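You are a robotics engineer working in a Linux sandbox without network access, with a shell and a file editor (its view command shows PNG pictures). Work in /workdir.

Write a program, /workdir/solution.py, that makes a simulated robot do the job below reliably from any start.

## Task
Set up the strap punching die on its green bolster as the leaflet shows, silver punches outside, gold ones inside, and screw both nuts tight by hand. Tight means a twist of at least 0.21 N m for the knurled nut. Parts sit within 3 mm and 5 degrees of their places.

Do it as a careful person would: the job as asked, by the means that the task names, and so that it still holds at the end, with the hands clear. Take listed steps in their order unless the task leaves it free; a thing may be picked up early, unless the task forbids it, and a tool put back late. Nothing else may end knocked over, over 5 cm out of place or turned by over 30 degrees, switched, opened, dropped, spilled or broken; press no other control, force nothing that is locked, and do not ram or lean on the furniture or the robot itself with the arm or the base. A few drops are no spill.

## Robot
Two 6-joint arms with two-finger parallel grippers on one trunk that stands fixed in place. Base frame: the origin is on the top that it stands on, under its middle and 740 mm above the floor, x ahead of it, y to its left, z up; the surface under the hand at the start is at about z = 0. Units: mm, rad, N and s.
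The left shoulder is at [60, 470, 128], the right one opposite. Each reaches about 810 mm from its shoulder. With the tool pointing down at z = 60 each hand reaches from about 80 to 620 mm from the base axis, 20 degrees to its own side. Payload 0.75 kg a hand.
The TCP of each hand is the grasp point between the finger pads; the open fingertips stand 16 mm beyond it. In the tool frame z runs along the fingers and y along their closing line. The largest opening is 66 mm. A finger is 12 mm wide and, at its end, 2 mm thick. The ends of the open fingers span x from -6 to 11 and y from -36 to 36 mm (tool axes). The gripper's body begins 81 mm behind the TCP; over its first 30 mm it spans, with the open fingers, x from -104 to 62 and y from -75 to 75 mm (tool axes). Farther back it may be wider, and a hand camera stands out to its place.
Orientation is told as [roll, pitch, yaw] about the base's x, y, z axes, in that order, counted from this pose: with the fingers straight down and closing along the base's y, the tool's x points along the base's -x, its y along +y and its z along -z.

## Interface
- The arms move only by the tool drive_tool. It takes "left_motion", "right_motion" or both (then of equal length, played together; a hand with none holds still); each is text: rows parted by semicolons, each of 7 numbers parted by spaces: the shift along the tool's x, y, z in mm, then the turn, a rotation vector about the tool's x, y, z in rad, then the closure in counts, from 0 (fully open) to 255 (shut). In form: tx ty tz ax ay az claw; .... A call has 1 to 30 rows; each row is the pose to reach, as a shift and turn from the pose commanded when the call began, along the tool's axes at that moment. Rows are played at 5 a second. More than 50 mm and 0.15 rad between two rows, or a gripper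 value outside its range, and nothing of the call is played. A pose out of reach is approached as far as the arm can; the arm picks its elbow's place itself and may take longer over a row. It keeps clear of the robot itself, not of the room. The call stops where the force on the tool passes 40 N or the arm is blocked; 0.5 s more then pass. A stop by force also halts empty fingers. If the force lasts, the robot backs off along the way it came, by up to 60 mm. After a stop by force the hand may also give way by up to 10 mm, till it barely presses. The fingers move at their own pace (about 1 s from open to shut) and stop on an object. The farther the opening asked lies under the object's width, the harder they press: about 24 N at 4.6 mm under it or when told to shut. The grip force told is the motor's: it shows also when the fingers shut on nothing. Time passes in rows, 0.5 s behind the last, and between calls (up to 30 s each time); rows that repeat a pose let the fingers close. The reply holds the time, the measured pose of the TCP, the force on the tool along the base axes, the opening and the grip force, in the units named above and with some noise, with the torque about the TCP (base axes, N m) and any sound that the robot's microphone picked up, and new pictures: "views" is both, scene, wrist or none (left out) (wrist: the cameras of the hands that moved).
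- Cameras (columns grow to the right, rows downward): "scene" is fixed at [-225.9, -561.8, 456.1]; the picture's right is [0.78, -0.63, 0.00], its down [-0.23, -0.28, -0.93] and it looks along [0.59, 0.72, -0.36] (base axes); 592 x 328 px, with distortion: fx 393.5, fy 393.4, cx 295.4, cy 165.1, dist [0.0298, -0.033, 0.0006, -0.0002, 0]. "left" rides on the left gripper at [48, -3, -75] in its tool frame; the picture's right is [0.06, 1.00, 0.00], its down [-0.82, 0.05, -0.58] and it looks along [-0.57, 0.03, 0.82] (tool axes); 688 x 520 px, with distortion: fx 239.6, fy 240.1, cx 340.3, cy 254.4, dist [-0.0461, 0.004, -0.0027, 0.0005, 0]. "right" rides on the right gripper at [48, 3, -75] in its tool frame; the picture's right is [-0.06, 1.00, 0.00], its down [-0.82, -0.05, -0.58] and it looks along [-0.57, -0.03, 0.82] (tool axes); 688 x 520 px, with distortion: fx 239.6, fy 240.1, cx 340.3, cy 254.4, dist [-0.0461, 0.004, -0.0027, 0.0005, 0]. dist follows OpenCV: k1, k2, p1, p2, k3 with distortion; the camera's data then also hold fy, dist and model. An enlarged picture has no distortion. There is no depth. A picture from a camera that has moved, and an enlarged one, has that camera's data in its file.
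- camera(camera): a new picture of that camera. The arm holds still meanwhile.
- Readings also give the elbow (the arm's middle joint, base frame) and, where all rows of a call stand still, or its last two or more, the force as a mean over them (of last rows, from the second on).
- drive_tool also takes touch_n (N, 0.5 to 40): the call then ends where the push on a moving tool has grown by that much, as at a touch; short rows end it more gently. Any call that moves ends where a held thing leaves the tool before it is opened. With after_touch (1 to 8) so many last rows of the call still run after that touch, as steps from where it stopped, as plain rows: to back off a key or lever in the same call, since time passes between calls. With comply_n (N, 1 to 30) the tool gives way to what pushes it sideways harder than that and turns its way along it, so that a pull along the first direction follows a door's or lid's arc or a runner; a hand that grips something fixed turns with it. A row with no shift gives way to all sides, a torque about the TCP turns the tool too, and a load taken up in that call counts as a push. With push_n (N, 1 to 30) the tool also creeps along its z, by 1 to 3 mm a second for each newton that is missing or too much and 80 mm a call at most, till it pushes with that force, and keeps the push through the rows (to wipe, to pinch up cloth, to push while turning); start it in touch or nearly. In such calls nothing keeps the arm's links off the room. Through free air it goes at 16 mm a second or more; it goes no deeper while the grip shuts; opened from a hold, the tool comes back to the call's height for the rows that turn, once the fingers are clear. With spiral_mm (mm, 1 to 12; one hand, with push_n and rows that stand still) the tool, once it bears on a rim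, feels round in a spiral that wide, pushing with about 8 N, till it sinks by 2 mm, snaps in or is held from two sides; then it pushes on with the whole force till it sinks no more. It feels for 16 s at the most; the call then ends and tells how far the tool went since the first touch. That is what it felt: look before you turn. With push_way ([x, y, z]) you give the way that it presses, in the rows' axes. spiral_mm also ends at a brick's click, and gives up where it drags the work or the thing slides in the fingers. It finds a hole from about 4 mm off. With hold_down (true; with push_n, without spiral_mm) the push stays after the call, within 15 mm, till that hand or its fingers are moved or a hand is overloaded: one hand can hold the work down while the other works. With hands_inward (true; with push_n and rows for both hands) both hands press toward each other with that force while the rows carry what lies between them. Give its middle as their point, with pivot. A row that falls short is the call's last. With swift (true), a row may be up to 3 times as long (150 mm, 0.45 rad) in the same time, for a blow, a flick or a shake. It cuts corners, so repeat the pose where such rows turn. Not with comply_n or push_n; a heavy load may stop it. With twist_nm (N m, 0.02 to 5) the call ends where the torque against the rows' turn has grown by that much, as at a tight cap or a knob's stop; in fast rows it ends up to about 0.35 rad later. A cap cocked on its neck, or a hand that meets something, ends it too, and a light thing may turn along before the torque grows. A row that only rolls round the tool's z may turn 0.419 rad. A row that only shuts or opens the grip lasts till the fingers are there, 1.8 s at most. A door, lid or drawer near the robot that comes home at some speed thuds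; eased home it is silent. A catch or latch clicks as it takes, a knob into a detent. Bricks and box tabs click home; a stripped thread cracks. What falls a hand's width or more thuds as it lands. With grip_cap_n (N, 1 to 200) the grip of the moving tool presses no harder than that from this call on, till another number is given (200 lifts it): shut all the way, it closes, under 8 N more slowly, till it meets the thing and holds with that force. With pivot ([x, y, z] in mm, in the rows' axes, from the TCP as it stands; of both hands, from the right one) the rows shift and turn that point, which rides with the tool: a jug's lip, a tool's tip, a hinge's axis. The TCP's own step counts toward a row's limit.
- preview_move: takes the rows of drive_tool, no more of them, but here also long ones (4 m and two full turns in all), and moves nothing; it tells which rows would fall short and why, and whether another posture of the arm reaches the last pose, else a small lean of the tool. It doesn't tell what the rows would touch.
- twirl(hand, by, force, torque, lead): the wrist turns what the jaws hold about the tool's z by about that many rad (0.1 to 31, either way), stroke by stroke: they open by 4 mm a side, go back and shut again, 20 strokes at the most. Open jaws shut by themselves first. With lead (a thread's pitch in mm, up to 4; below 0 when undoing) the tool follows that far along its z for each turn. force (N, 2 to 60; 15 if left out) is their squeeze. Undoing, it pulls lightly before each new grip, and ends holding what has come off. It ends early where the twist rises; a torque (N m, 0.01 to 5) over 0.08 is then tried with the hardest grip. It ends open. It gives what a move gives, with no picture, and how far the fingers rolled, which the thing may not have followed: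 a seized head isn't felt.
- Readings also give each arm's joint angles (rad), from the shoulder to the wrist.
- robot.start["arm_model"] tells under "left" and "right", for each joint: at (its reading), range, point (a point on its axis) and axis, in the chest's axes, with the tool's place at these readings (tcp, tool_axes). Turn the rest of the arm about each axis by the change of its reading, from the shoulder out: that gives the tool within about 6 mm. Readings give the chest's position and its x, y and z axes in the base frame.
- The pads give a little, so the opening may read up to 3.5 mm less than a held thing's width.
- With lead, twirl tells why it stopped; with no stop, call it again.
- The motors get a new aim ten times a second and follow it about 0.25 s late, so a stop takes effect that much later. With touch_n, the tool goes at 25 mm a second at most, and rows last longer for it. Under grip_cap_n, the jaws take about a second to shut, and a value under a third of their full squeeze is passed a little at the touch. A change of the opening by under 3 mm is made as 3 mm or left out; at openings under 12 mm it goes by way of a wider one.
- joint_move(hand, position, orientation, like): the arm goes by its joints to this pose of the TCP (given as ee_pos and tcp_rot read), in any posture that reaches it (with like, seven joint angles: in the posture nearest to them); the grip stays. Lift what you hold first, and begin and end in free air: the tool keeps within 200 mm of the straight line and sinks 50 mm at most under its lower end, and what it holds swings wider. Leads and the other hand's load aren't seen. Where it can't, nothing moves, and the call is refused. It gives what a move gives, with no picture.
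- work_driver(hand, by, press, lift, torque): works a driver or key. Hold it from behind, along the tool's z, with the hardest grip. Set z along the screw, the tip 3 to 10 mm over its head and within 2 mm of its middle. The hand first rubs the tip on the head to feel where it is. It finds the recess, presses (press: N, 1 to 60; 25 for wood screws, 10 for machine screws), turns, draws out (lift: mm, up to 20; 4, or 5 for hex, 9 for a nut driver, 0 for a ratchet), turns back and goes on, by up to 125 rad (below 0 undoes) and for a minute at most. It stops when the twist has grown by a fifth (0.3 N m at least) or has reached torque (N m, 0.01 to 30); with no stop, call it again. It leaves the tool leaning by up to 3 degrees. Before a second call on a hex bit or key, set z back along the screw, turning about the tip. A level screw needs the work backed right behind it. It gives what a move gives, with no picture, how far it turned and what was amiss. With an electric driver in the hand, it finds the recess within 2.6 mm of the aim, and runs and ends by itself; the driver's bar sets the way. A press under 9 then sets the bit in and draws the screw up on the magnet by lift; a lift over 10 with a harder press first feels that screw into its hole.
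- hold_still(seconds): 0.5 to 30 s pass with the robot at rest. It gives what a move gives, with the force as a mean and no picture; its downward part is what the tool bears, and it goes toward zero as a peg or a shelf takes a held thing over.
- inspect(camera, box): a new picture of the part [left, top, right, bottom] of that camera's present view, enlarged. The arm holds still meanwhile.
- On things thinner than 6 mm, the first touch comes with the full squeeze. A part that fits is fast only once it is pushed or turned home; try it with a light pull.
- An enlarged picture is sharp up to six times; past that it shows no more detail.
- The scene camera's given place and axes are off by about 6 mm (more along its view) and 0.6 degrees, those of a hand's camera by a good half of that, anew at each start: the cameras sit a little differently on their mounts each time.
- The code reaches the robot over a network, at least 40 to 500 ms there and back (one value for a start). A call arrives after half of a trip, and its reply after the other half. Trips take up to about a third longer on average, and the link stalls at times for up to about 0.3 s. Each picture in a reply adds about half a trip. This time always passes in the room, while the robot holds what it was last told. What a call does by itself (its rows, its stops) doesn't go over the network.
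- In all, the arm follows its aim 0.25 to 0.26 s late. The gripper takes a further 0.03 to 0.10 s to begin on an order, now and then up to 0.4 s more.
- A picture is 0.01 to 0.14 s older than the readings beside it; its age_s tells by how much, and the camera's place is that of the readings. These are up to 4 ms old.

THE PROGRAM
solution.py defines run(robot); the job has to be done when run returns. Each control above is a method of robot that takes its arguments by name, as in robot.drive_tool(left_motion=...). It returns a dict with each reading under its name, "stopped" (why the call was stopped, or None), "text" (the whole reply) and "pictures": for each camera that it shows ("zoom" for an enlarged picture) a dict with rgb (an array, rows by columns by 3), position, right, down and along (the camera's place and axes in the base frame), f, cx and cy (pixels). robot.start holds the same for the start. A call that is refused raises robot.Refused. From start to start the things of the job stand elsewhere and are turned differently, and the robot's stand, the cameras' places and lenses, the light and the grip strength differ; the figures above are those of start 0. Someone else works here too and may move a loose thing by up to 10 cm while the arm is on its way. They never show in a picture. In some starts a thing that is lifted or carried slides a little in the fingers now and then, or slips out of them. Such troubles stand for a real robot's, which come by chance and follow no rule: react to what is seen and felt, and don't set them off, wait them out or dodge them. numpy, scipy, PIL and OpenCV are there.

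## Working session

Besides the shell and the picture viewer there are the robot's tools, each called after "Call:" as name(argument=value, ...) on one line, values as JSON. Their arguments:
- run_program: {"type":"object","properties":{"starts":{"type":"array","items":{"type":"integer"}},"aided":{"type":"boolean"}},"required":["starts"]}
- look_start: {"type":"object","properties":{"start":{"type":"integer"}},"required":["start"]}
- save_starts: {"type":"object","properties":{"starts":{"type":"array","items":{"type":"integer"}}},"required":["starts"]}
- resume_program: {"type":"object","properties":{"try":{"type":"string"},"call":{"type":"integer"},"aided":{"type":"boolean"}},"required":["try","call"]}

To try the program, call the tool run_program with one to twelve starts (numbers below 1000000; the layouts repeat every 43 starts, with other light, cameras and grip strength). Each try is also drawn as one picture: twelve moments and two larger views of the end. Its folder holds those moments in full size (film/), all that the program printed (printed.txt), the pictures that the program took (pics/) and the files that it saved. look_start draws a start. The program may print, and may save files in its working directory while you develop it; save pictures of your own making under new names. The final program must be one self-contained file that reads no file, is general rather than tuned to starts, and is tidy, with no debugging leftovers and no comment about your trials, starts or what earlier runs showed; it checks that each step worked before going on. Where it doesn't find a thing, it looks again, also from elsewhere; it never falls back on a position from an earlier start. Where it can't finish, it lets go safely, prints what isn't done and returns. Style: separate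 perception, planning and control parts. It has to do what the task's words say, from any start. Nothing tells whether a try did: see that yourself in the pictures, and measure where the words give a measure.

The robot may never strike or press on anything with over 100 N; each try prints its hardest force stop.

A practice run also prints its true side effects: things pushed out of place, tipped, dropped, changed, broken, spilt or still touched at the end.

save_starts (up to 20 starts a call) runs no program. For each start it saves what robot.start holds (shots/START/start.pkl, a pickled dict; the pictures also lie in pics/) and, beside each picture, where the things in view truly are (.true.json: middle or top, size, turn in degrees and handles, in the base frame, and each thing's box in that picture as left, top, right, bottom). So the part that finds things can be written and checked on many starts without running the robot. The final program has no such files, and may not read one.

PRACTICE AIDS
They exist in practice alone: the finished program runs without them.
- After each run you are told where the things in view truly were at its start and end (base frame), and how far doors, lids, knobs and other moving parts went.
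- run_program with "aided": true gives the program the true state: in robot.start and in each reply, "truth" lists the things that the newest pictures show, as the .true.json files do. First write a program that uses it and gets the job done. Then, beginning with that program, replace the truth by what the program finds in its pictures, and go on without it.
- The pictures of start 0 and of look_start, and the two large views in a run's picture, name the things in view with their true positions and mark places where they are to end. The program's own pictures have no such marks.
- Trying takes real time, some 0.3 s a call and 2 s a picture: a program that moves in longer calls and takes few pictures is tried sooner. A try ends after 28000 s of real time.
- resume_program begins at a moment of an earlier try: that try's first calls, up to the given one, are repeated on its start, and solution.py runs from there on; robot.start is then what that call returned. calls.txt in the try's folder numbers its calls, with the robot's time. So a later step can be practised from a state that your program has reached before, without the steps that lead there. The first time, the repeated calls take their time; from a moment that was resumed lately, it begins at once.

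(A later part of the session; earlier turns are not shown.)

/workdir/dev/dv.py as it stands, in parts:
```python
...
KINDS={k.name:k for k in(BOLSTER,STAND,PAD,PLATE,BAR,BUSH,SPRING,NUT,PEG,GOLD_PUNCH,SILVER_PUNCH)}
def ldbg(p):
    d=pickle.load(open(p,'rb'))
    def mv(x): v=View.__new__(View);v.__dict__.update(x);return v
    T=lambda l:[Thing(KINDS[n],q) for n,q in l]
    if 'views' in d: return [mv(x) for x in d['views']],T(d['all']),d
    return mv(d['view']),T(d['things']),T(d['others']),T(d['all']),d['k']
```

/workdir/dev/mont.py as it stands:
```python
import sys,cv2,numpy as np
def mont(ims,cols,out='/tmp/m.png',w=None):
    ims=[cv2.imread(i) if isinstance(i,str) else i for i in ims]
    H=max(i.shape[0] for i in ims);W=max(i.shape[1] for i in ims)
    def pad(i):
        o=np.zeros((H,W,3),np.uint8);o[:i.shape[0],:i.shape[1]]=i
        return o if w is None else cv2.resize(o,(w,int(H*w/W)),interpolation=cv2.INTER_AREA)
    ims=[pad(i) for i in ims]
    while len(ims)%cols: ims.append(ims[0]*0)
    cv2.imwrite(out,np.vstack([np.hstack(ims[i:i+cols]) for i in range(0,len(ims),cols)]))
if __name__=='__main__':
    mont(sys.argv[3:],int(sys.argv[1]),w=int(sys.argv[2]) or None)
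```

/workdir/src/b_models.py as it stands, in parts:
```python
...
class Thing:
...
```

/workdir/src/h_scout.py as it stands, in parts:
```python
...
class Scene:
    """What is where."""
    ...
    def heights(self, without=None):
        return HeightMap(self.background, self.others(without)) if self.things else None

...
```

Call:
run_program(starts=[53,54,55,56,57,58], aided=true)

```text
start 53: the program ran to its end; ended at 1326 s after 743 calls; force stops 0; side effects: none; picture: runs/025_start53/film.png
truly, at the start (base frame, mm): cutting pad middle [376.0, 304.0, 6.0], turned -118.0 degrees; guide plate middle [443.0, 97.0, 6.0], turned -90.0 degrees; striker bar middle [419.0, -152.0, 5.0], turned -98.0 degrees; wide hole punch middle [308.0, -187.0, 34.0], turned -74.0 degrees; fine hole punch middle [320.0, -230.0, 34.0], turned -74.0 degrees; fine hole punch middle [260.0, -201.0, 34.0], turned -74.0 degrees; wide hole punch middle [283.0, -286.0, 34.0], turned -74.0 degrees; gauge peg middle [272.0, -243.0, 45.0], turned -74.0 degrees; spacer bush middle [316.0, 150.0, 8.0], turned -18.0 degrees; die spring middle [132.0, 120.0, 20.0], turned -141.0 degrees; gauge peg middle [332.0, -272.0, 45.0], turned -74.0 degrees; spacer bush middle [137.0, 68.0, 8.0], turned 61.0 degrees; die spring middle [169.0, -41.0, 20.0], turned -2.0 degrees; knurled nut middle [244.0, -110.0, 8.0], turned -173.0 degrees; punch stand middle [296.0, -237.0, 22.0], turned -74.0 degrees; leaflet middle [590.0, -98.0, 133.0], turned -86.0 degrees
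truly, at the end (base frame, mm): cutting pad middle [315.0, -10.0, 24.0], turned -90.0 degrees; guide plate middle [315.0, -10.0, 44.0], turned -90.0 degrees; striker bar middle [315.0, -11.0, 95.0], turned -90.0 degrees; wide hole punch middle [315.0, 37.0, 59.0], turned -29.0 degrees; fine hole punch middle [316.0, -27.0, 59.0], turned -87.0 degrees; fine hole punch middle [316.0, 6.0, 59.0], turned -45.0 degrees; wide hole punch middle [316.0, -59.0, 59.0], turned -33.0 degrees; gauge peg middle [357.0, 30.0, 23.0], turned 30.0 degrees; die spring middle [315.0, 78.0, 70.0], turned -127.0 degrees; gauge peg middle [357.0, -50.0, 23.0], turned -120.0 degrees; spacer bush middle [315.0, -98.0, 30.0], turned 66.0 degrees; die spring middle [315.0, -97.0, 70.0], turned 9.0 degrees; knurled nut middle [315.0, 78.0, 107.0], turned -122.0 degrees; knurled nut middle [315.0, -98.0, 107.0], turned 20.0 degrees; slotted loop middle [260.0, -420.0, 24.0], turned -1.0 degrees; slotted loop middle [260.0, -480.0, 24.0], turned 1.0 degrees
Setback: dropped on purpose
Setback: dropped on purpose
The die is set up and both nuts are tight.
real 2180 s, cpu 97 s, 402 MB

start 54: the program ran to its end; ended at 1017 s after 514 calls; force stops 3, the hardest at 46 N; side effects: none; picture: runs/025_start54/film.png
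truly, at the start (base frame, mm): cutting pad middle [209.0, 68.0, 6.0], turned -111.0 degrees; guide plate middle [458.0, 152.0, 6.0], turned -89.0 degrees; striker bar middle [477.0, -112.0, 5.0], turned -89.0 degrees; wide hole punch middle [370.0, -183.0, 34.0], turned -116.0 degrees; fine hole punch middle [351.0, -222.0, 34.0], turned -116.0 degrees; fine hole punch middle [325.0, -160.0, 34.0], turned -116.0 degrees; wide hole punch middle [286.0, -239.0, 34.0], turned -116.0 degrees; gauge peg middle [306.0, -200.0, 45.0], turned -116.0 degrees; spacer bush middle [328.0, 262.0, 8.0], turned -102.0 degrees; die spring middle [393.0, 60.0, 20.0], turned 129.0 degrees; gauge peg middle [331.0, -261.0, 45.0], turned -116.0 degrees; die spring middle [298.0, 202.0, 20.0], turned -34.0 degrees; knurled nut middle [194.0, -82.0, 8.0], turned -147.0 degrees; punch stand middle [328.0, -211.0, 22.0], turned -116.0 degrees; leaflet middle [609.0, -10.0, 133.0], turned -90.0 degrees; slotted loop middle [350.0, -420.0, 24.0], turned 1.0 degrees
truly, at the end (base frame, mm): cutting pad middle [315.0, -10.0, 24.0], turned -90.0 degrees; guide plate middle [458.0, 152.0, 6.0], turned -89.0 degrees; striker bar middle [477.0, -112.0, 5.0], turned -89.0 degrees; wide hole punch middle [373.0, -180.0, 34.0], turned -113.0 degrees; fine hole punch middle [356.0, -220.0, 34.0], turned -110.0 degrees; fine hole punch middle [327.0, -160.0, 34.0], turned -113.0 degrees; wide hole punch middle [293.0, -241.0, 34.0], turned -113.0 degrees; gauge peg middle [357.0, -50.0, 23.0], turned 30.0 degrees; spacer bush middle [328.0, 262.0, 8.0], turned -102.0 degrees; die spring middle [393.0, 60.0, 20.0], turned 129.0 degrees; gauge peg middle [187.0, -203.0, 8.0], turned 0.0 degrees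; spacer bush middle [106.0, 128.0, 8.0], turned 155.0 degrees; die spring middle [298.0, 202.0, 20.0], turned -34.0 degrees; knurled nut middle [194.0, -82.0, 8.0], turned -147.0 degrees; knurled nut middle [80.0, -147.0, 8.0], turned 89.0 degrees; slotted loop middle [260.0, -420.0, 24.0], turned -1.0 degrees
Setback: dropped on purpose
Setback: dropped on purpose
Setback: the gauge peg sits too askew in the hand
Setback: the right arm did not arrive: stopped in row 5 (right hand): the force on the tool passed its limit at 46 N (the readings are from after the stop); the commanded pose is now the measured one
Setback: the right arm did not arrive: stopped in row 3 (right hand): the force on the tool passed its limit at 43 N (the readings are from after the stop); the commanded pose is now the measured one
Setback: the right arm did not arrive: stopped in row 3 (right hand): the force on the tool passed its limit at 44 N (the readings are from after the stop); the commanded pose is now the measured one
Setback: the gauge peg is not where it was
Setback: the gauge peg is not where it was
Stopped: the gauge peg could not be fitted. Not done: gauge peg, spacer bush, spacer bush, guide plate, gold punch, gold punch, silver punch, silver punch, die spring, die spring, striker bar, knurled nut, knurled nut.
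real 1569 s, cpu 186 s, 409 MB

start 55: the program ran to its end; ended at 1634 s after 832 calls; force stops 0; side effects: none; picture: runs/025_start55/film.png
truly, at the start (base frame, mm): cutting pad middle [162.0, 262.0, 6.0], turned 152.0 degrees; guide plate middle [418.0, 271.0, 6.0], turned -94.0 degrees; striker bar middle [462.0, -28.0, 5.0], turned -97.0 degrees; wide hole punch middle [338.0, -124.0, 34.0], turned -97.0 degrees; fine hole punch middle [333.0, -168.0, 34.0], turned -97.0 degrees; fine hole punch middle [289.0, -118.0, 34.0], turned -97.0 degrees; wide hole punch middle [278.0, -205.0, 34.0], turned -97.0 degrees; gauge peg middle [284.0, -162.0, 45.0], turned -97.0 degrees; spacer bush middle [450.0, 420.0, 8.0], turned -63.0 degrees; die spring middle [176.0, 91.0, 20.0], turned 21.0 degrees; gauge peg middle [328.0, -211.0, 45.0], turned -97.0 degrees; spacer bush middle [320.0, 287.0, 8.0], turned -42.0 degrees; die spring middle [253.0, 96.0, 20.0], turned -36.0 degrees; knurled nut middle [157.0, 13.0, 8.0], turned 18.0 degrees; knurled nut middle [112.0, -166.0, 8.0], turned -142.0 degrees; punch stand middle [308.0, -165.0, 22.0], turned -97.0 degrees
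truly, at the end (base frame, mm): cutting pad middle [315.0, 89.0, 24.0], turned 90.0 degrees; guide plate middle [315.0, 90.0, 44.0], turned -90.0 degrees; striker bar middle [315.0, 89.0, 95.0], turned -90.0 degrees; wide hole punch middle [315.0, 42.0, 59.0], turned -58.0 degrees; gauge peg middle [357.0, 130.0, 23.0], turned 180.0 degrees; die spring middle [315.0, 1.0, 70.0], turned 82.0 degrees; gauge peg middle [357.0, 50.0, 23.0], turned -119.0 degrees; spacer bush middle [315.0, 2.0, 30.0], turned -97.0 degrees; knurled nut middle [315.0, 178.0, 107.0], turned 38.0 degrees; knurled nut middle [315.0, 2.0, 107.0], turned -169.0 degrees; slotted loop middle [260.0, -440.0, 24.0], turned 0.0 degrees; slotted loop middle [260.0, -380.0, 24.0], turned 1.0 degrees; slotted loop middle [350.0, -440.0, 24.0], turned -2.0 degrees; slotted loop middle [350.0, -380.0, 24.0], turned -1.0 degrees; slotted loop middle [260.0, -320.0, 24.0], turned -1.0 degrees; loop rest middle [305.0, -380.0, 9.0], turned -90.0 degrees
Setback: the cutting pad is not where it was
Setback: dropped on purpose
The die is set up and both nuts are tight.
real 2658 s, cpu 124 s, 406 MB

start 56: the program ran to its end; ended at 1829 s after 974 calls; force stops 0; side effects: none; picture: runs/025_start56/film.png
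truly, at the start (base frame, mm): cutting pad middle [314.0, 333.0, 6.0], turned 68.0 degrees; guide plate middle [447.0, 133.0, 6.0], turned -87.0 degrees; striker bar middle [438.0, -190.0, 5.0], turned -82.0 degrees; wide hole punch middle [347.0, -137.0, 34.0], turned -81.0 degrees; fine hole punch middle [354.0, -181.0, 34.0], turned -81.0 degrees; fine hole punch middle [298.0, -144.0, 34.0], turned -81.0 degrees; wide hole punch middle [311.0, -231.0, 34.0], turned -81.0 degrees; gauge peg middle [305.0, -188.0, 45.0], turned -81.0 degrees; spacer bush middle [218.0, 323.0, 8.0], turned -75.0 degrees; die spring middle [333.0, 192.0, 20.0], turned -174.0 degrees; gauge peg middle [361.0, -224.0, 45.0], turned -81.0 degrees; spacer bush middle [158.0, 167.0, 8.0], turned 10.0 degrees; die spring middle [170.0, -80.0, 20.0], turned -10.0 degrees; knurled nut middle [195.0, -15.0, 8.0], turned 64.0 degrees; knurled nut middle [220.0, -267.0, 8.0], turned 172.0 degrees; punch stand middle [329.0, -184.0, 22.0], turned -81.0 degrees
truly, at the end (base frame, mm): cutting pad middle [315.0, 40.0, 24.0], turned 90.0 degrees; guide plate middle [315.0, 39.0, 44.0], turned -90.0 degrees; striker bar middle [315.0, 39.0, 95.0], turned -90.0 degrees; wide hole punch middle [315.0, 88.0, 59.0], turned -45.0 degrees; fine hole punch middle [315.0, 56.0, 59.0], turned -45.0 degrees; fine hole punch middle [316.0, 24.0, 59.0], turned -44.0 degrees; wide hole punch middle [316.0, -8.0, 59.0], turned -46.0 degrees; gauge peg middle [357.0, 80.0, 23.0], turned 165.0 degrees; spacer bush middle [316.0, -48.0, 30.0], turned -77.0 degrees; die spring middle [315.0, 129.0, 70.0], turned -143.0 degrees; gauge peg middle [357.0, 0.0, 23.0], turned -135.0 degrees; spacer bush middle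 [315.0, 128.0, 30.0], turned 10.0 degrees; die spring middle [315.0, -49.0, 70.0], turned -25.0 degrees; knurled nut middle [315.0, 128.0, 107.0], turned 34.0 degrees; knurled nut middle [315.0, -48.0, 107.0], turned 177.0 degrees; slotted loop middle [260.0, -430.0, 24.0], turned 1.0 degrees
Setback: dropped on purpose
Setback: dropped on purpose
Setback: dropped on purpose
Setback: dropped on purpose
Setback: dropped on purpose
The die is set up and both nuts are tight.
real 2943 s, cpu 184 s, 410 MB

start 57: the program ran to its end; ended at 570 s after 289 calls; force stops 0; side effects: none; picture: runs/025_start57/film.png
truly, at the start (base frame, mm): cutting pad middle [333.0, 380.0, 6.0], turned 124.0 degrees; guide plate middle [386.0, 169.0, 6.0], turned 16.0 degrees; striker bar middle [143.0, -11.0, 5.0], turned 84.0 degrees; wide hole punch middle [427.0, -208.0, 34.0], turned -104.0 degrees; fine hole punch middle [416.0, -250.0, 34.0], turned -104.0 degrees; fine hole punch middle [378.0, -195.0, 34.0], turned -104.0 degrees; wide hole punch middle [357.0, -281.0, 34.0], turned -104.0 degrees; gauge peg middle [368.0, -238.0, 45.0], turned -104.0 degrees; spacer bush middle [399.0, 256.0, 8.0], turned -169.0 degrees; die spring middle [458.0, 331.0, 20.0], turned -9.0 degrees; gauge peg middle [405.0, -293.0, 45.0], turned -104.0 degrees; spacer bush middle [208.0, 15.0, 8.0], turned 21.0 degrees; knurled nut middle [248.0, -256.0, 8.0], turned 76.0 degrees; knurled nut middle [183.0, -359.0, 8.0], turned 87.0 degrees; punch stand middle [392.0, -244.0, 22.0], turned -104.0 degrees; leaflet middle [621.0, -97.0, 133.0], turned -91.0 degrees
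truly, at the end (base frame, mm): cutting pad middle [529.0, 158.0, 6.0], turned 60.0 degrees; guide plate middle [386.0, 169.0, 6.0], turned 16.0 degrees; striker bar middle [143.0, -11.0, 5.0], turned 84.0 degrees; wide hole punch middle [427.0, -208.0, 34.0], turned -104.0 degrees; fine hole punch middle [416.0, -250.0, 34.0], turned -104.0 degrees; fine hole punch middle [378.0, -195.0, 34.0], turned -104.0 degrees; wide hole punch middle [357.0, -281.0, 34.0], turned -104.0 degrees; gauge peg middle [368.0, -238.0, 45.0], turned -104.0 degrees; spacer bush middle [399.0, 256.0, 8.0], turned -169.0 degrees; die spring middle [458.0, 331.0, 20.0], turned -9.0 degrees; gauge peg middle [405.0, -293.0, 45.0], turned -104.0 degrees; spacer bush middle [208.0, 15.0, 8.0], turned 21.0 degrees; die spring middle [123.0, 134.0, 20.0], turned -14.0 degrees; knurled nut middle [248.0, -256.0, 8.0], turned 76.0 degrees; knurled nut middle [183.0, -359.0, 8.0], turned 87.0 degrees; slotted loop middle [260.0, -420.0, 24.0], turned -1.0 degrees
Setback: dropped on purpose
Setback: the cutting pad cannot be reached
Setback: the cutting pad cannot be reached
Setback: the cutting pad cannot be reached
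Setback: the cutting pad cannot be reached
Setback: the cutting pad cannot be reached
Setback: the cutting pad cannot be reached
Stopped: the cutting pad could not be fitted. Not done: cutting pad, gauge peg, gauge peg, spacer bush, spacer bush, guide plate, gold punch, gold punch, silver punch, silver punch, die spring, die spring, striker bar, knurled nut, knurled nut.
real 910 s, cpu 157 s, 413 MB

start 58: the program ran to its end; ended at 1837 s after 918 calls; force stops 0; side effects: none; picture: runs/025_start58/film.png
truly, at the start (base frame, mm): cutting pad middle [156.0, 238.0, 6.0], turned 50.0 degrees; guide plate middle [334.0, 380.0, 6.0], turned -19.0 degrees; striker bar middle [426.0, 76.0, 5.0], turned 112.0 degrees; wide hole punch middle [423.0, -96.0, 34.0], turned -75.0 degrees; fine hole punch middle [434.0, -139.0, 34.0], turned -75.0 degrees; fine hole punch middle [375.0, -109.0, 34.0], turned -75.0 degrees; wide hole punch middle [397.0, -194.0, 34.0], turned -75.0 degrees; gauge peg middle [386.0, -151.0, 45.0], turned -75.0 degrees; spacer bush middle [246.0, 195.0, 8.0], turned -79.0 degrees; die spring middle [192.0, 417.0, 20.0], turned -97.0 degrees; gauge peg middle [445.0, -181.0, 45.0], turned -75.0 degrees; spacer bush middle [239.0, 34.0, 8.0], turned 117.0 degrees; die spring middle [362.0, 244.0, 20.0], turned -66.0 degrees; knurled nut middle [125.0, 35.0, 8.0], turned 6.0 degrees; knurled nut middle [256.0, -202.0, 8.0], turned -67.0 degrees; slotted loop middle [260.0, -440.0, 24.0], turned 0.0 degrees
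truly, at the end (base frame, mm): cutting pad middle [316.0, 89.0, 24.0], turned 90.0 degrees; guide plate middle [315.0, 90.0, 44.0], turned -90.0 degrees; striker bar middle [315.0, 90.0, 95.0], turned 90.0 degrees; wide hole punch middle [315.0, 43.0, 59.0], turned -30.0 degrees; fine hole punch middle [315.0, 75.0, 59.0], turned -90.0 degrees; gauge peg middle [357.0, 130.0, 23.0], turned -180.0 degrees; spacer bush middle [315.0, 2.0, 30.0], turned -123.0 degrees; die spring middle [316.0, 1.0, 70.0], turned 9.0 degrees; gauge peg middle [357.0, 50.0, 23.0], turned -107.0 degrees; knurled nut middle [315.0, 178.0, 107.0], turned 89.0 degrees; knurled nut middle [315.0, 2.0, 107.0], turned -80.0 degrees; slotted loop middle [260.0, -440.0, 24.0], turned 0.0 degrees; slotted loop middle [260.0, -380.0, 24.0], turned 1.0 degrees; slotted loop middle [350.0, -440.0, 24.0], turned -2.0 degrees; slotted loop middle [350.0, -380.0, 24.0], turned -1.0 degrees; slotted loop middle [260.0, -320.0, 24.0], turned -1.0 degrees
Setback: the guide plate is not where it was
Setback: dropped on purpose
Setback: dropped on purpose
The die is set up and both nuts are tight.
real 3018 s, cpu 157 s, 409 MB
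```

```bash
cd /workdir; grep -vE " (slot|found|lead|survey|seat|line|down) " runs/025_start54/trace.txt | uniq -f1 | sed -n '/DROP/,$p' | sed -e 's/stopped in row.*limit//' -e 's/sought=[0-9]* hold=None//' -e 's/  */ /g' | cut -c1-150 | head -64; grep -E "DROP|exam|truth" runs/025_start57/trace.txt | uniq -f1 | head -4 | cut -c1-140
```

```text
22 c71 t165 setback what=the DROP at [215. 67. 90.]
23 c71 t165 setback what=dropped on purpose
38 c111 t246 exam clarity=0.69 at=[211.68 69.9 3.99] tilt=0.21
41 c111 t246 truth at=204,67,6
42 c111 t246 plan kind=cutting pad y=0 cost=0.57 to=[322.78 -7.86 18. ] drag=False tilts=[0. 0.] how=('left', 0)
43 c113 t252 pick support=1.00 clarity=0.73 moved=[ 0.31 -0.42 0.52]
44 c116 t258 pick support=1.00 clarity=0.73 moved=[0.34 0.14 0.94]
46 c118 t259 pick support=1.00 clarity=0.72 moved=[ 0.15 -0.2 1.12]
47 c119 t261 grip opening=39.00 miss=[ 0.9 1.22 -0.68]
48 c121 t263 hand support=0.93 change=[-0.08 -0.36 -0.05 -0.25 0.17 -0.13]
49 c125 t274 hand support=1.00 change=[ 0.21 0.09 -0.25 -0.14 0.13 0.07]
52 c127 t278 hand support=1.00 change=[-0.02 -0.1 -0.28 -0.06 -0.04 -0.02]
55 c129 t282 hand support=1.00 change=[-0.09 0.15 0.08 -0.06 -0.07 -0.02]
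58 c131 t284 hand support=1.00 change=[ 0.07 0.05 0.19 -0.11 1.03 0.06]
60 c131 t284 dip depth=2.13 at=[-0.11 0.75 0.85] tilt=1.06 force=[-3.1, 3.9, 4.1]
61 c133 t286 hand support=1.00 change=[-0.06 0.19 0.04 -0.06 -1.42 0.02]
63 c133 t286 dip depth=4.49 at=[-0.14 0.51 -0.71] tilt=0.26 force=[-2.1, 3.7, 9.4]
64 c134 t287 home miss=[0.01 0.29 2.21] force=[1.3, -1.0, -2.0]
66 c138 t292 check support=1.00 clarity=0.76 off=[ 0.27 0.18 -0.91 -0.21 -0.29 0.32]
67 c138 t292 plan kind=gauge peg y=-40.00 cost=0.91 to=[364.84 -47.79 8. ] drag=False tilts=[0. 0.] how=('right', 0)
68 c142 t304 pick support=0.94 clarity=0.61 moved=[-0.12 0.37 -1.37]
69 c145 t309 pick support=0.95 clarity=0.60 moved=[ 0.23 0.26 -0.75]
71 c147 t310 pick support=0.88 clarity=0.53 moved=[-0.24 -0.17 -0.08]
72 c148 t312 grip opening=14.60 miss=[-0.1 0.26 -0.32]
73 c151 t314 hand support=1.00 change=[ 0.42 0.12 -1.01 -0.02 -0.29 0. ]
74 c154 t318 setback what=the DROP at [ 344. -251. 111.]
75 c154 t318 setback what=dropped on purpose
89 c195 t392 exam clarity=0.63 at=[ 313.78 -197.51 52. ] tilt=0.00
92 c207 t413 exam clarity=0.03 at=[366.26 29.3 37. ] tilt=0.00
95 c221 t442 exam clarity=0.02 at=[363.91 -43.14 37. ] tilt=0.00
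98 c233 t463 exam clarity=0.04 at=[ 342.77 -261.49 52. ] tilt=0.00
108 c246 t501 exam clarity=0.51 at=[ 311.27 -315.57 8. ] tilt=180.00
111 c246 t501 truth at=
112 c246 t501 plan kind=gauge peg y=-40.00 cost=0.91 to=[364.84 -47.79 8. ] drag=False tilts=[0. 0.] how=('right', 0)
113 c249 t513 pick support=0.96 clarity=0.62 moved=[-0.06 0.59 -1.1 ]
114 c252 t518 pick support=0.88 clarity=0.54 moved=[ 0.28 -0.06 -0.99]
116 c254 t520 pick support=0.93 clarity=0.55 moved=[ 0.16 -0.32 -0.28]
117 c255 t522 grip opening=14.60 miss=[-0.48 -1.49 -1.12]
118 c258 t523 hand support=0.89 change=[-0.1 -0.16 -0.7 0.15 -0.27 0.01]
119 c264 t540 hand support=0.88 change=[ 0.93 0.36 -0.3 -0.16 -0.26 -0.01]
122 c267 t544 hand support=0.79 change=[-0.53 -0.03 0.86 -0.11 1.72 -0. ]
125 c270 t548 hand support=0.86 change=[ 0.05 -0.12 -0.06 0.17 -0.36 0. ]
128 c273 t550 hand support=0.81 change=[ 0.07 -0.15 0.01 -0.32 0.44 0.01]
130 c273 t550 dip depth=3.91 at=[-0.12 -0.53 10.09] tilt=0.35 force=[-3.1, -4.6, 2.7]
131 c274 t551 home miss=[-0.22 0.08 3.02] force=[0.6, 1.9, 3.8]
133 c279 t556 check support=0.97 clarity=0.62 off=[-0.17 -0.06 -0.51 0.04 -1.22 0. ]
134 c279 t556 plan kind=gauge peg y=40.00 cost=15.63 to=[ 435. -293. 8.] drag=False tilts=[180. 90.] how=('right', 54)
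135 c283 t572 pick support=0.81 clarity=0.51 moved=[ 0.03 -0.48 -0.34]
136 c286 t577 pick support=0.79 clarity=0.51 moved=[ 0.19 0.06 -0.1 ]
138 c288 t579 pick support=0.76 clarity=0.54 moved=[ 0.71 -0.29 -0.52]
139 c289 t581 grip opening=14.40 miss=[-0.17 -1.27 -0.38]
140 c292 t582 hand support=0.71 change=[ 0.35 -0.18 -1.01 -0.03 0.81 0.05]
141 c292 t582 setback what=the gauge peg sits too askew in the hand
142 c296 t585 hand support=0.77 change=[-0.11 0.67 0.48 -0.07 -3.57 -0.02]
143 c298 t590 setback what=the right arm did not arrive: at 46 N (the readings are from after the stop); the commanded pose is now the measured one
144 c302 t593 hand support=0.78 change=[ 0.08 -0.48 -0.02 0.05 0.26 0.02]
145 c304 t596 setback what=the right arm did not arrive: at 43 N (the readings are from after the stop); the commanded pose is now the measured one
146 c308 t599 hand support=0.71 change=[-0.31 0.25 -0.25 -0.03 1.78 -0.01]
147 c310 t602 setback what=the right arm did not arrive: at 44 N (the readings are from after the stop); the commanded pose is now the measured one
148 c314 t604 hand support=0.81 change=[-0.38 -0.07 -0.93 0.07 0.34 -0.06]
162 c357 t681 exam clarity=0.03 at=[355.4 34.72 44. ] tilt=0.00
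165 c371 t710 exam clarity=0.04 at=[ 321.79 -200.34 52. ] tilt=0.00
173 c380 t737 exam clarity=0.54 at=[ 438.72 -312.4 8. ] tilt=90.00
176 c380 t737 truth at=357,-50,23 438,-315,8
22 c72 t167 setback what=the DROP at [376. 114. 181.]
38 c108 t231 exam clarity=0.61 at=[524.21 152.88   3.41] tilt=1.44
41 c108 t231 truth at=529,158,6
58 c143 t298 exam clarity=0.61 at=[524.09 153.16   3.01] tilt=1.40
```

```bash
cd /workdir; for c in 296 297 298 299 300 304 310; do grep -A24 "^== $c " runs/025_start54/replies.txt | sed '2,${/^== /,$d}' | grep -E "^==|right_ee|right_tcp|right_force|stopped" | cut -c1-75 | tr '\n' ' '; echo; done; cat > dev/t27.py <<'E'
exec(open('/workdir/dev/dv.py').read())
import zlib
st=pickle.loads(zlib.decompress(open('runs/025_start54/state_279.pkl','rb').read()));sc=Scene();sc.things=[Thing(KINDS[n],p) for n,p in st['things']];sc.background=st['bg']
h=sc.heights().heights
im=cv2.applyColorMap(np.clip(h*3,0,255).astype(np.uint8),cv2.COLORMAP_JET)[::-1,::-1][90:330,330:650];im=cv2.resize(im,(480,360),interpolation=cv2.INTER_NEAREST)
vs=[ldbg('runs/025_start54/dbg_%d_hand.pkl'%n)[0] for n in (144,)]
pics=sorted(glob.glob('runs/025_start54/film/*'));print([p.split('/')[-1] for p in pics])
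cv2.imwrite('/tmp/m.png',np.hstack([im]+[cv2.resize(cv2.imread(p),(640,360)) for p in pics[6:7]]))
E
rm -f /tmp/m.png; python3 dev/t27.py
```

```text
== 296 inspect {'camera': 'right', 'box': [219, 145, 448, 318]} 
== 297 drive_tool {'right_motion': '..', 'views': 'none'} right_ee_pos: [432.5, -305.8, 55.1] right_tcp_rot: [-0.155, -1.016, -0.056] right_force: [-3.2, -0.9, 16.0] 
== 298 drive_tool {'right_motion': '..', 'views': 'none'} right_ee_pos: [435.3, -303.4, 57.8] right_tcp_rot: [-0.165, -1.044, -0.029] right_force: [0.4, -1.7, 0.8] stopped in row 5 (right hand): the force on the tool passed its limit at 46 
== 299 drive_tool {'right_motion': '..', 'views': 'none'} right_ee_pos: [436.4, -303.7, 99.7] right_tcp_rot: [-0.152, -1.056, -0.051] right_force: [0.9, -0.9, -7.6] 
== 300 joint_move {'hand': 'right', 'position': [438.2188723176083, -301.16 right_ee_pos: [436.2, -303.6, 100.1] right_tcp_rot: [-0.155, -1.056, -0.049] right_force: [1.7, 0.5, -3.8] 
== 304 drive_tool {'right_motion': '..', 'views': 'none'} right_ee_pos: [433.1, -303.6, 62.6] right_tcp_rot: [-0.168, -1.092, -0.009] right_force: [-0.1, -0.1, 1.0] stopped in row 3 (right hand): the force on the tool passed its limit at 43 
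== 310 drive_tool {'right_motion': '..', 'views': 'none'} right_ee_pos: [434.5, -303.2, 66.9] right_tcp_rot: [-0.131, -1.149, -0.03] right_force: [-1.2, -0.6, -0.4] stopped in row 3 (right hand): the force on the tool passed its limit at 44 
['00_0s.png', '01_23s.png', '02_71s.png', '03_101s.png', '04_158s.png', '05_203s.png', '06_304s.png', '07_393s.png', '08_511s.png', '09_636s.png', '10_879s.png', '11_1017s.png']
```

View /tmp/m.png

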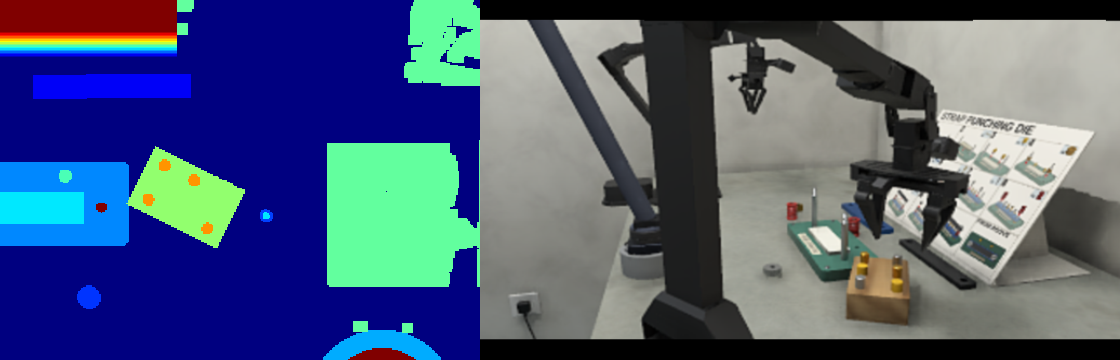

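```bash
cd /workdir && wc -l src/* && cat dev/ed.py && cat dev/final.py && cat dev/t24.py
```

```text
   139 src/a_geometry.py
   182 src/b_models.py
   327 src/c_vision.py
   314 src/d_colour.py
   106 src/e_calibration.py
   440 src/f_planning.py
   247 src/g_control.py
   139 src/h_scout.py
   334 src/i_handler.py
   110 src/j_job.py
  2338 total
def sub(p,a,b):
    p='/workdir/'+p;s=open(p).read();assert s.count(a)==1,(p,a,s.count(a));open(p,'w').write(s.replace(a,b))
def between(p,a,b,new):
    p='/workdir/'+p;s=open(p).read();i=s.index(a);j=s.index(b,i) if b else len(s);open(p,'w').write(s[:i]+new+s[j:])
import ast,glob,re
s='\n\n'.join(open(f).read() for f in sorted(glob.glob('/workdir/src/*.py')))
drop=set()
def is_trace(n): return isinstance(n,ast.Expr) and isinstance(n.value,ast.Call) and getattr(n.value.func,'id','')=='trace'
for n in ast.walk(ast.parse(s)):
    if is_trace(n): drop|=set(range(n.lineno,n.end_lineno+1))
    if isinstance(n,ast.FunctionDef) and n.name=='trace': drop|=set(range(n.lineno,n.end_lineno+3))
s=''.join(l for i,l in enumerate(s.splitlines(True),1) if i not in drop)
ast.parse(s);assert 'trace' not in s
open('/workdir/solution.py','w').write(s)
exec(open('/workdir/dev/dv.py').read())
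import multiprocessing as mp,os
s=pickle.load(open(glob.glob('shots/*/start.pkl')[0],'rb'));K=kins(s);P=Planner(K)
def one(d):
    vs,al,_=ldbg(d+'/dbg_014_survey.pkl');sc=Scene();sc.bolster.pose=al[0].pose;al[0]=sc.bolster;sc.fixtures=fixture_heights(vs,[k.shoulder for k in K.values()]);sc.things=al;sc.map_clutter(vs);out=[]
    h=sc.heights().heights
    for step in sc.steps:
        kind=step[0].kind
        for seat,part in zip(step,sc.loose(kind)):
            if not kind.is_round:
                t0=time.time()
                for i in range(3):
                    leg=P.route(kind,sc.source(part),seat,sc.loose(STAND),sc.heights(part))
                    out.append('%s%s %.1f%s'%(kind.name.split()[1],'' if i else part.position[:2].round(),leg.cost,' drag%.2f'%leg.take.hold[2,0] if leg.dragged else ''))
                    if not leg.end or leg.end.seat: break
                    part.pose=leg.end.pose
            part.pose=seat.frame();seat.part=part
    im=cv2.applyColorMap(np.clip(h*3,0,255).astype(np.uint8),cv2.COLORMAP_JET)[::-1,::-1][80:400]
    return d[5:]+' '+' | '.join(out),cv2.resize(im,None,fx=.45,fy=.45,interpolation=cv2.INTER_AREA)
seen={}
for d in sorted(os.path.dirname(f) for f in glob.glob('runs/01[4-9]*/dbg_014_survey.pkl')): seen[d.split('start')[1]]=d
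ims=[]
with mp.Pool(2) as p:
    for r,im in p.imap(one,seen.values()): print(r,flush=True);ims.append(np.pad(im,((1,1),(1,1),(0,0))))
ims+=[ims[0]*0]*(-len(ims)%4);cv2.imwrite('/tmp/m.png',np.vstack([np.hstack(ims[i:i+4]) for i in range(0,len(ims),4)]))
```

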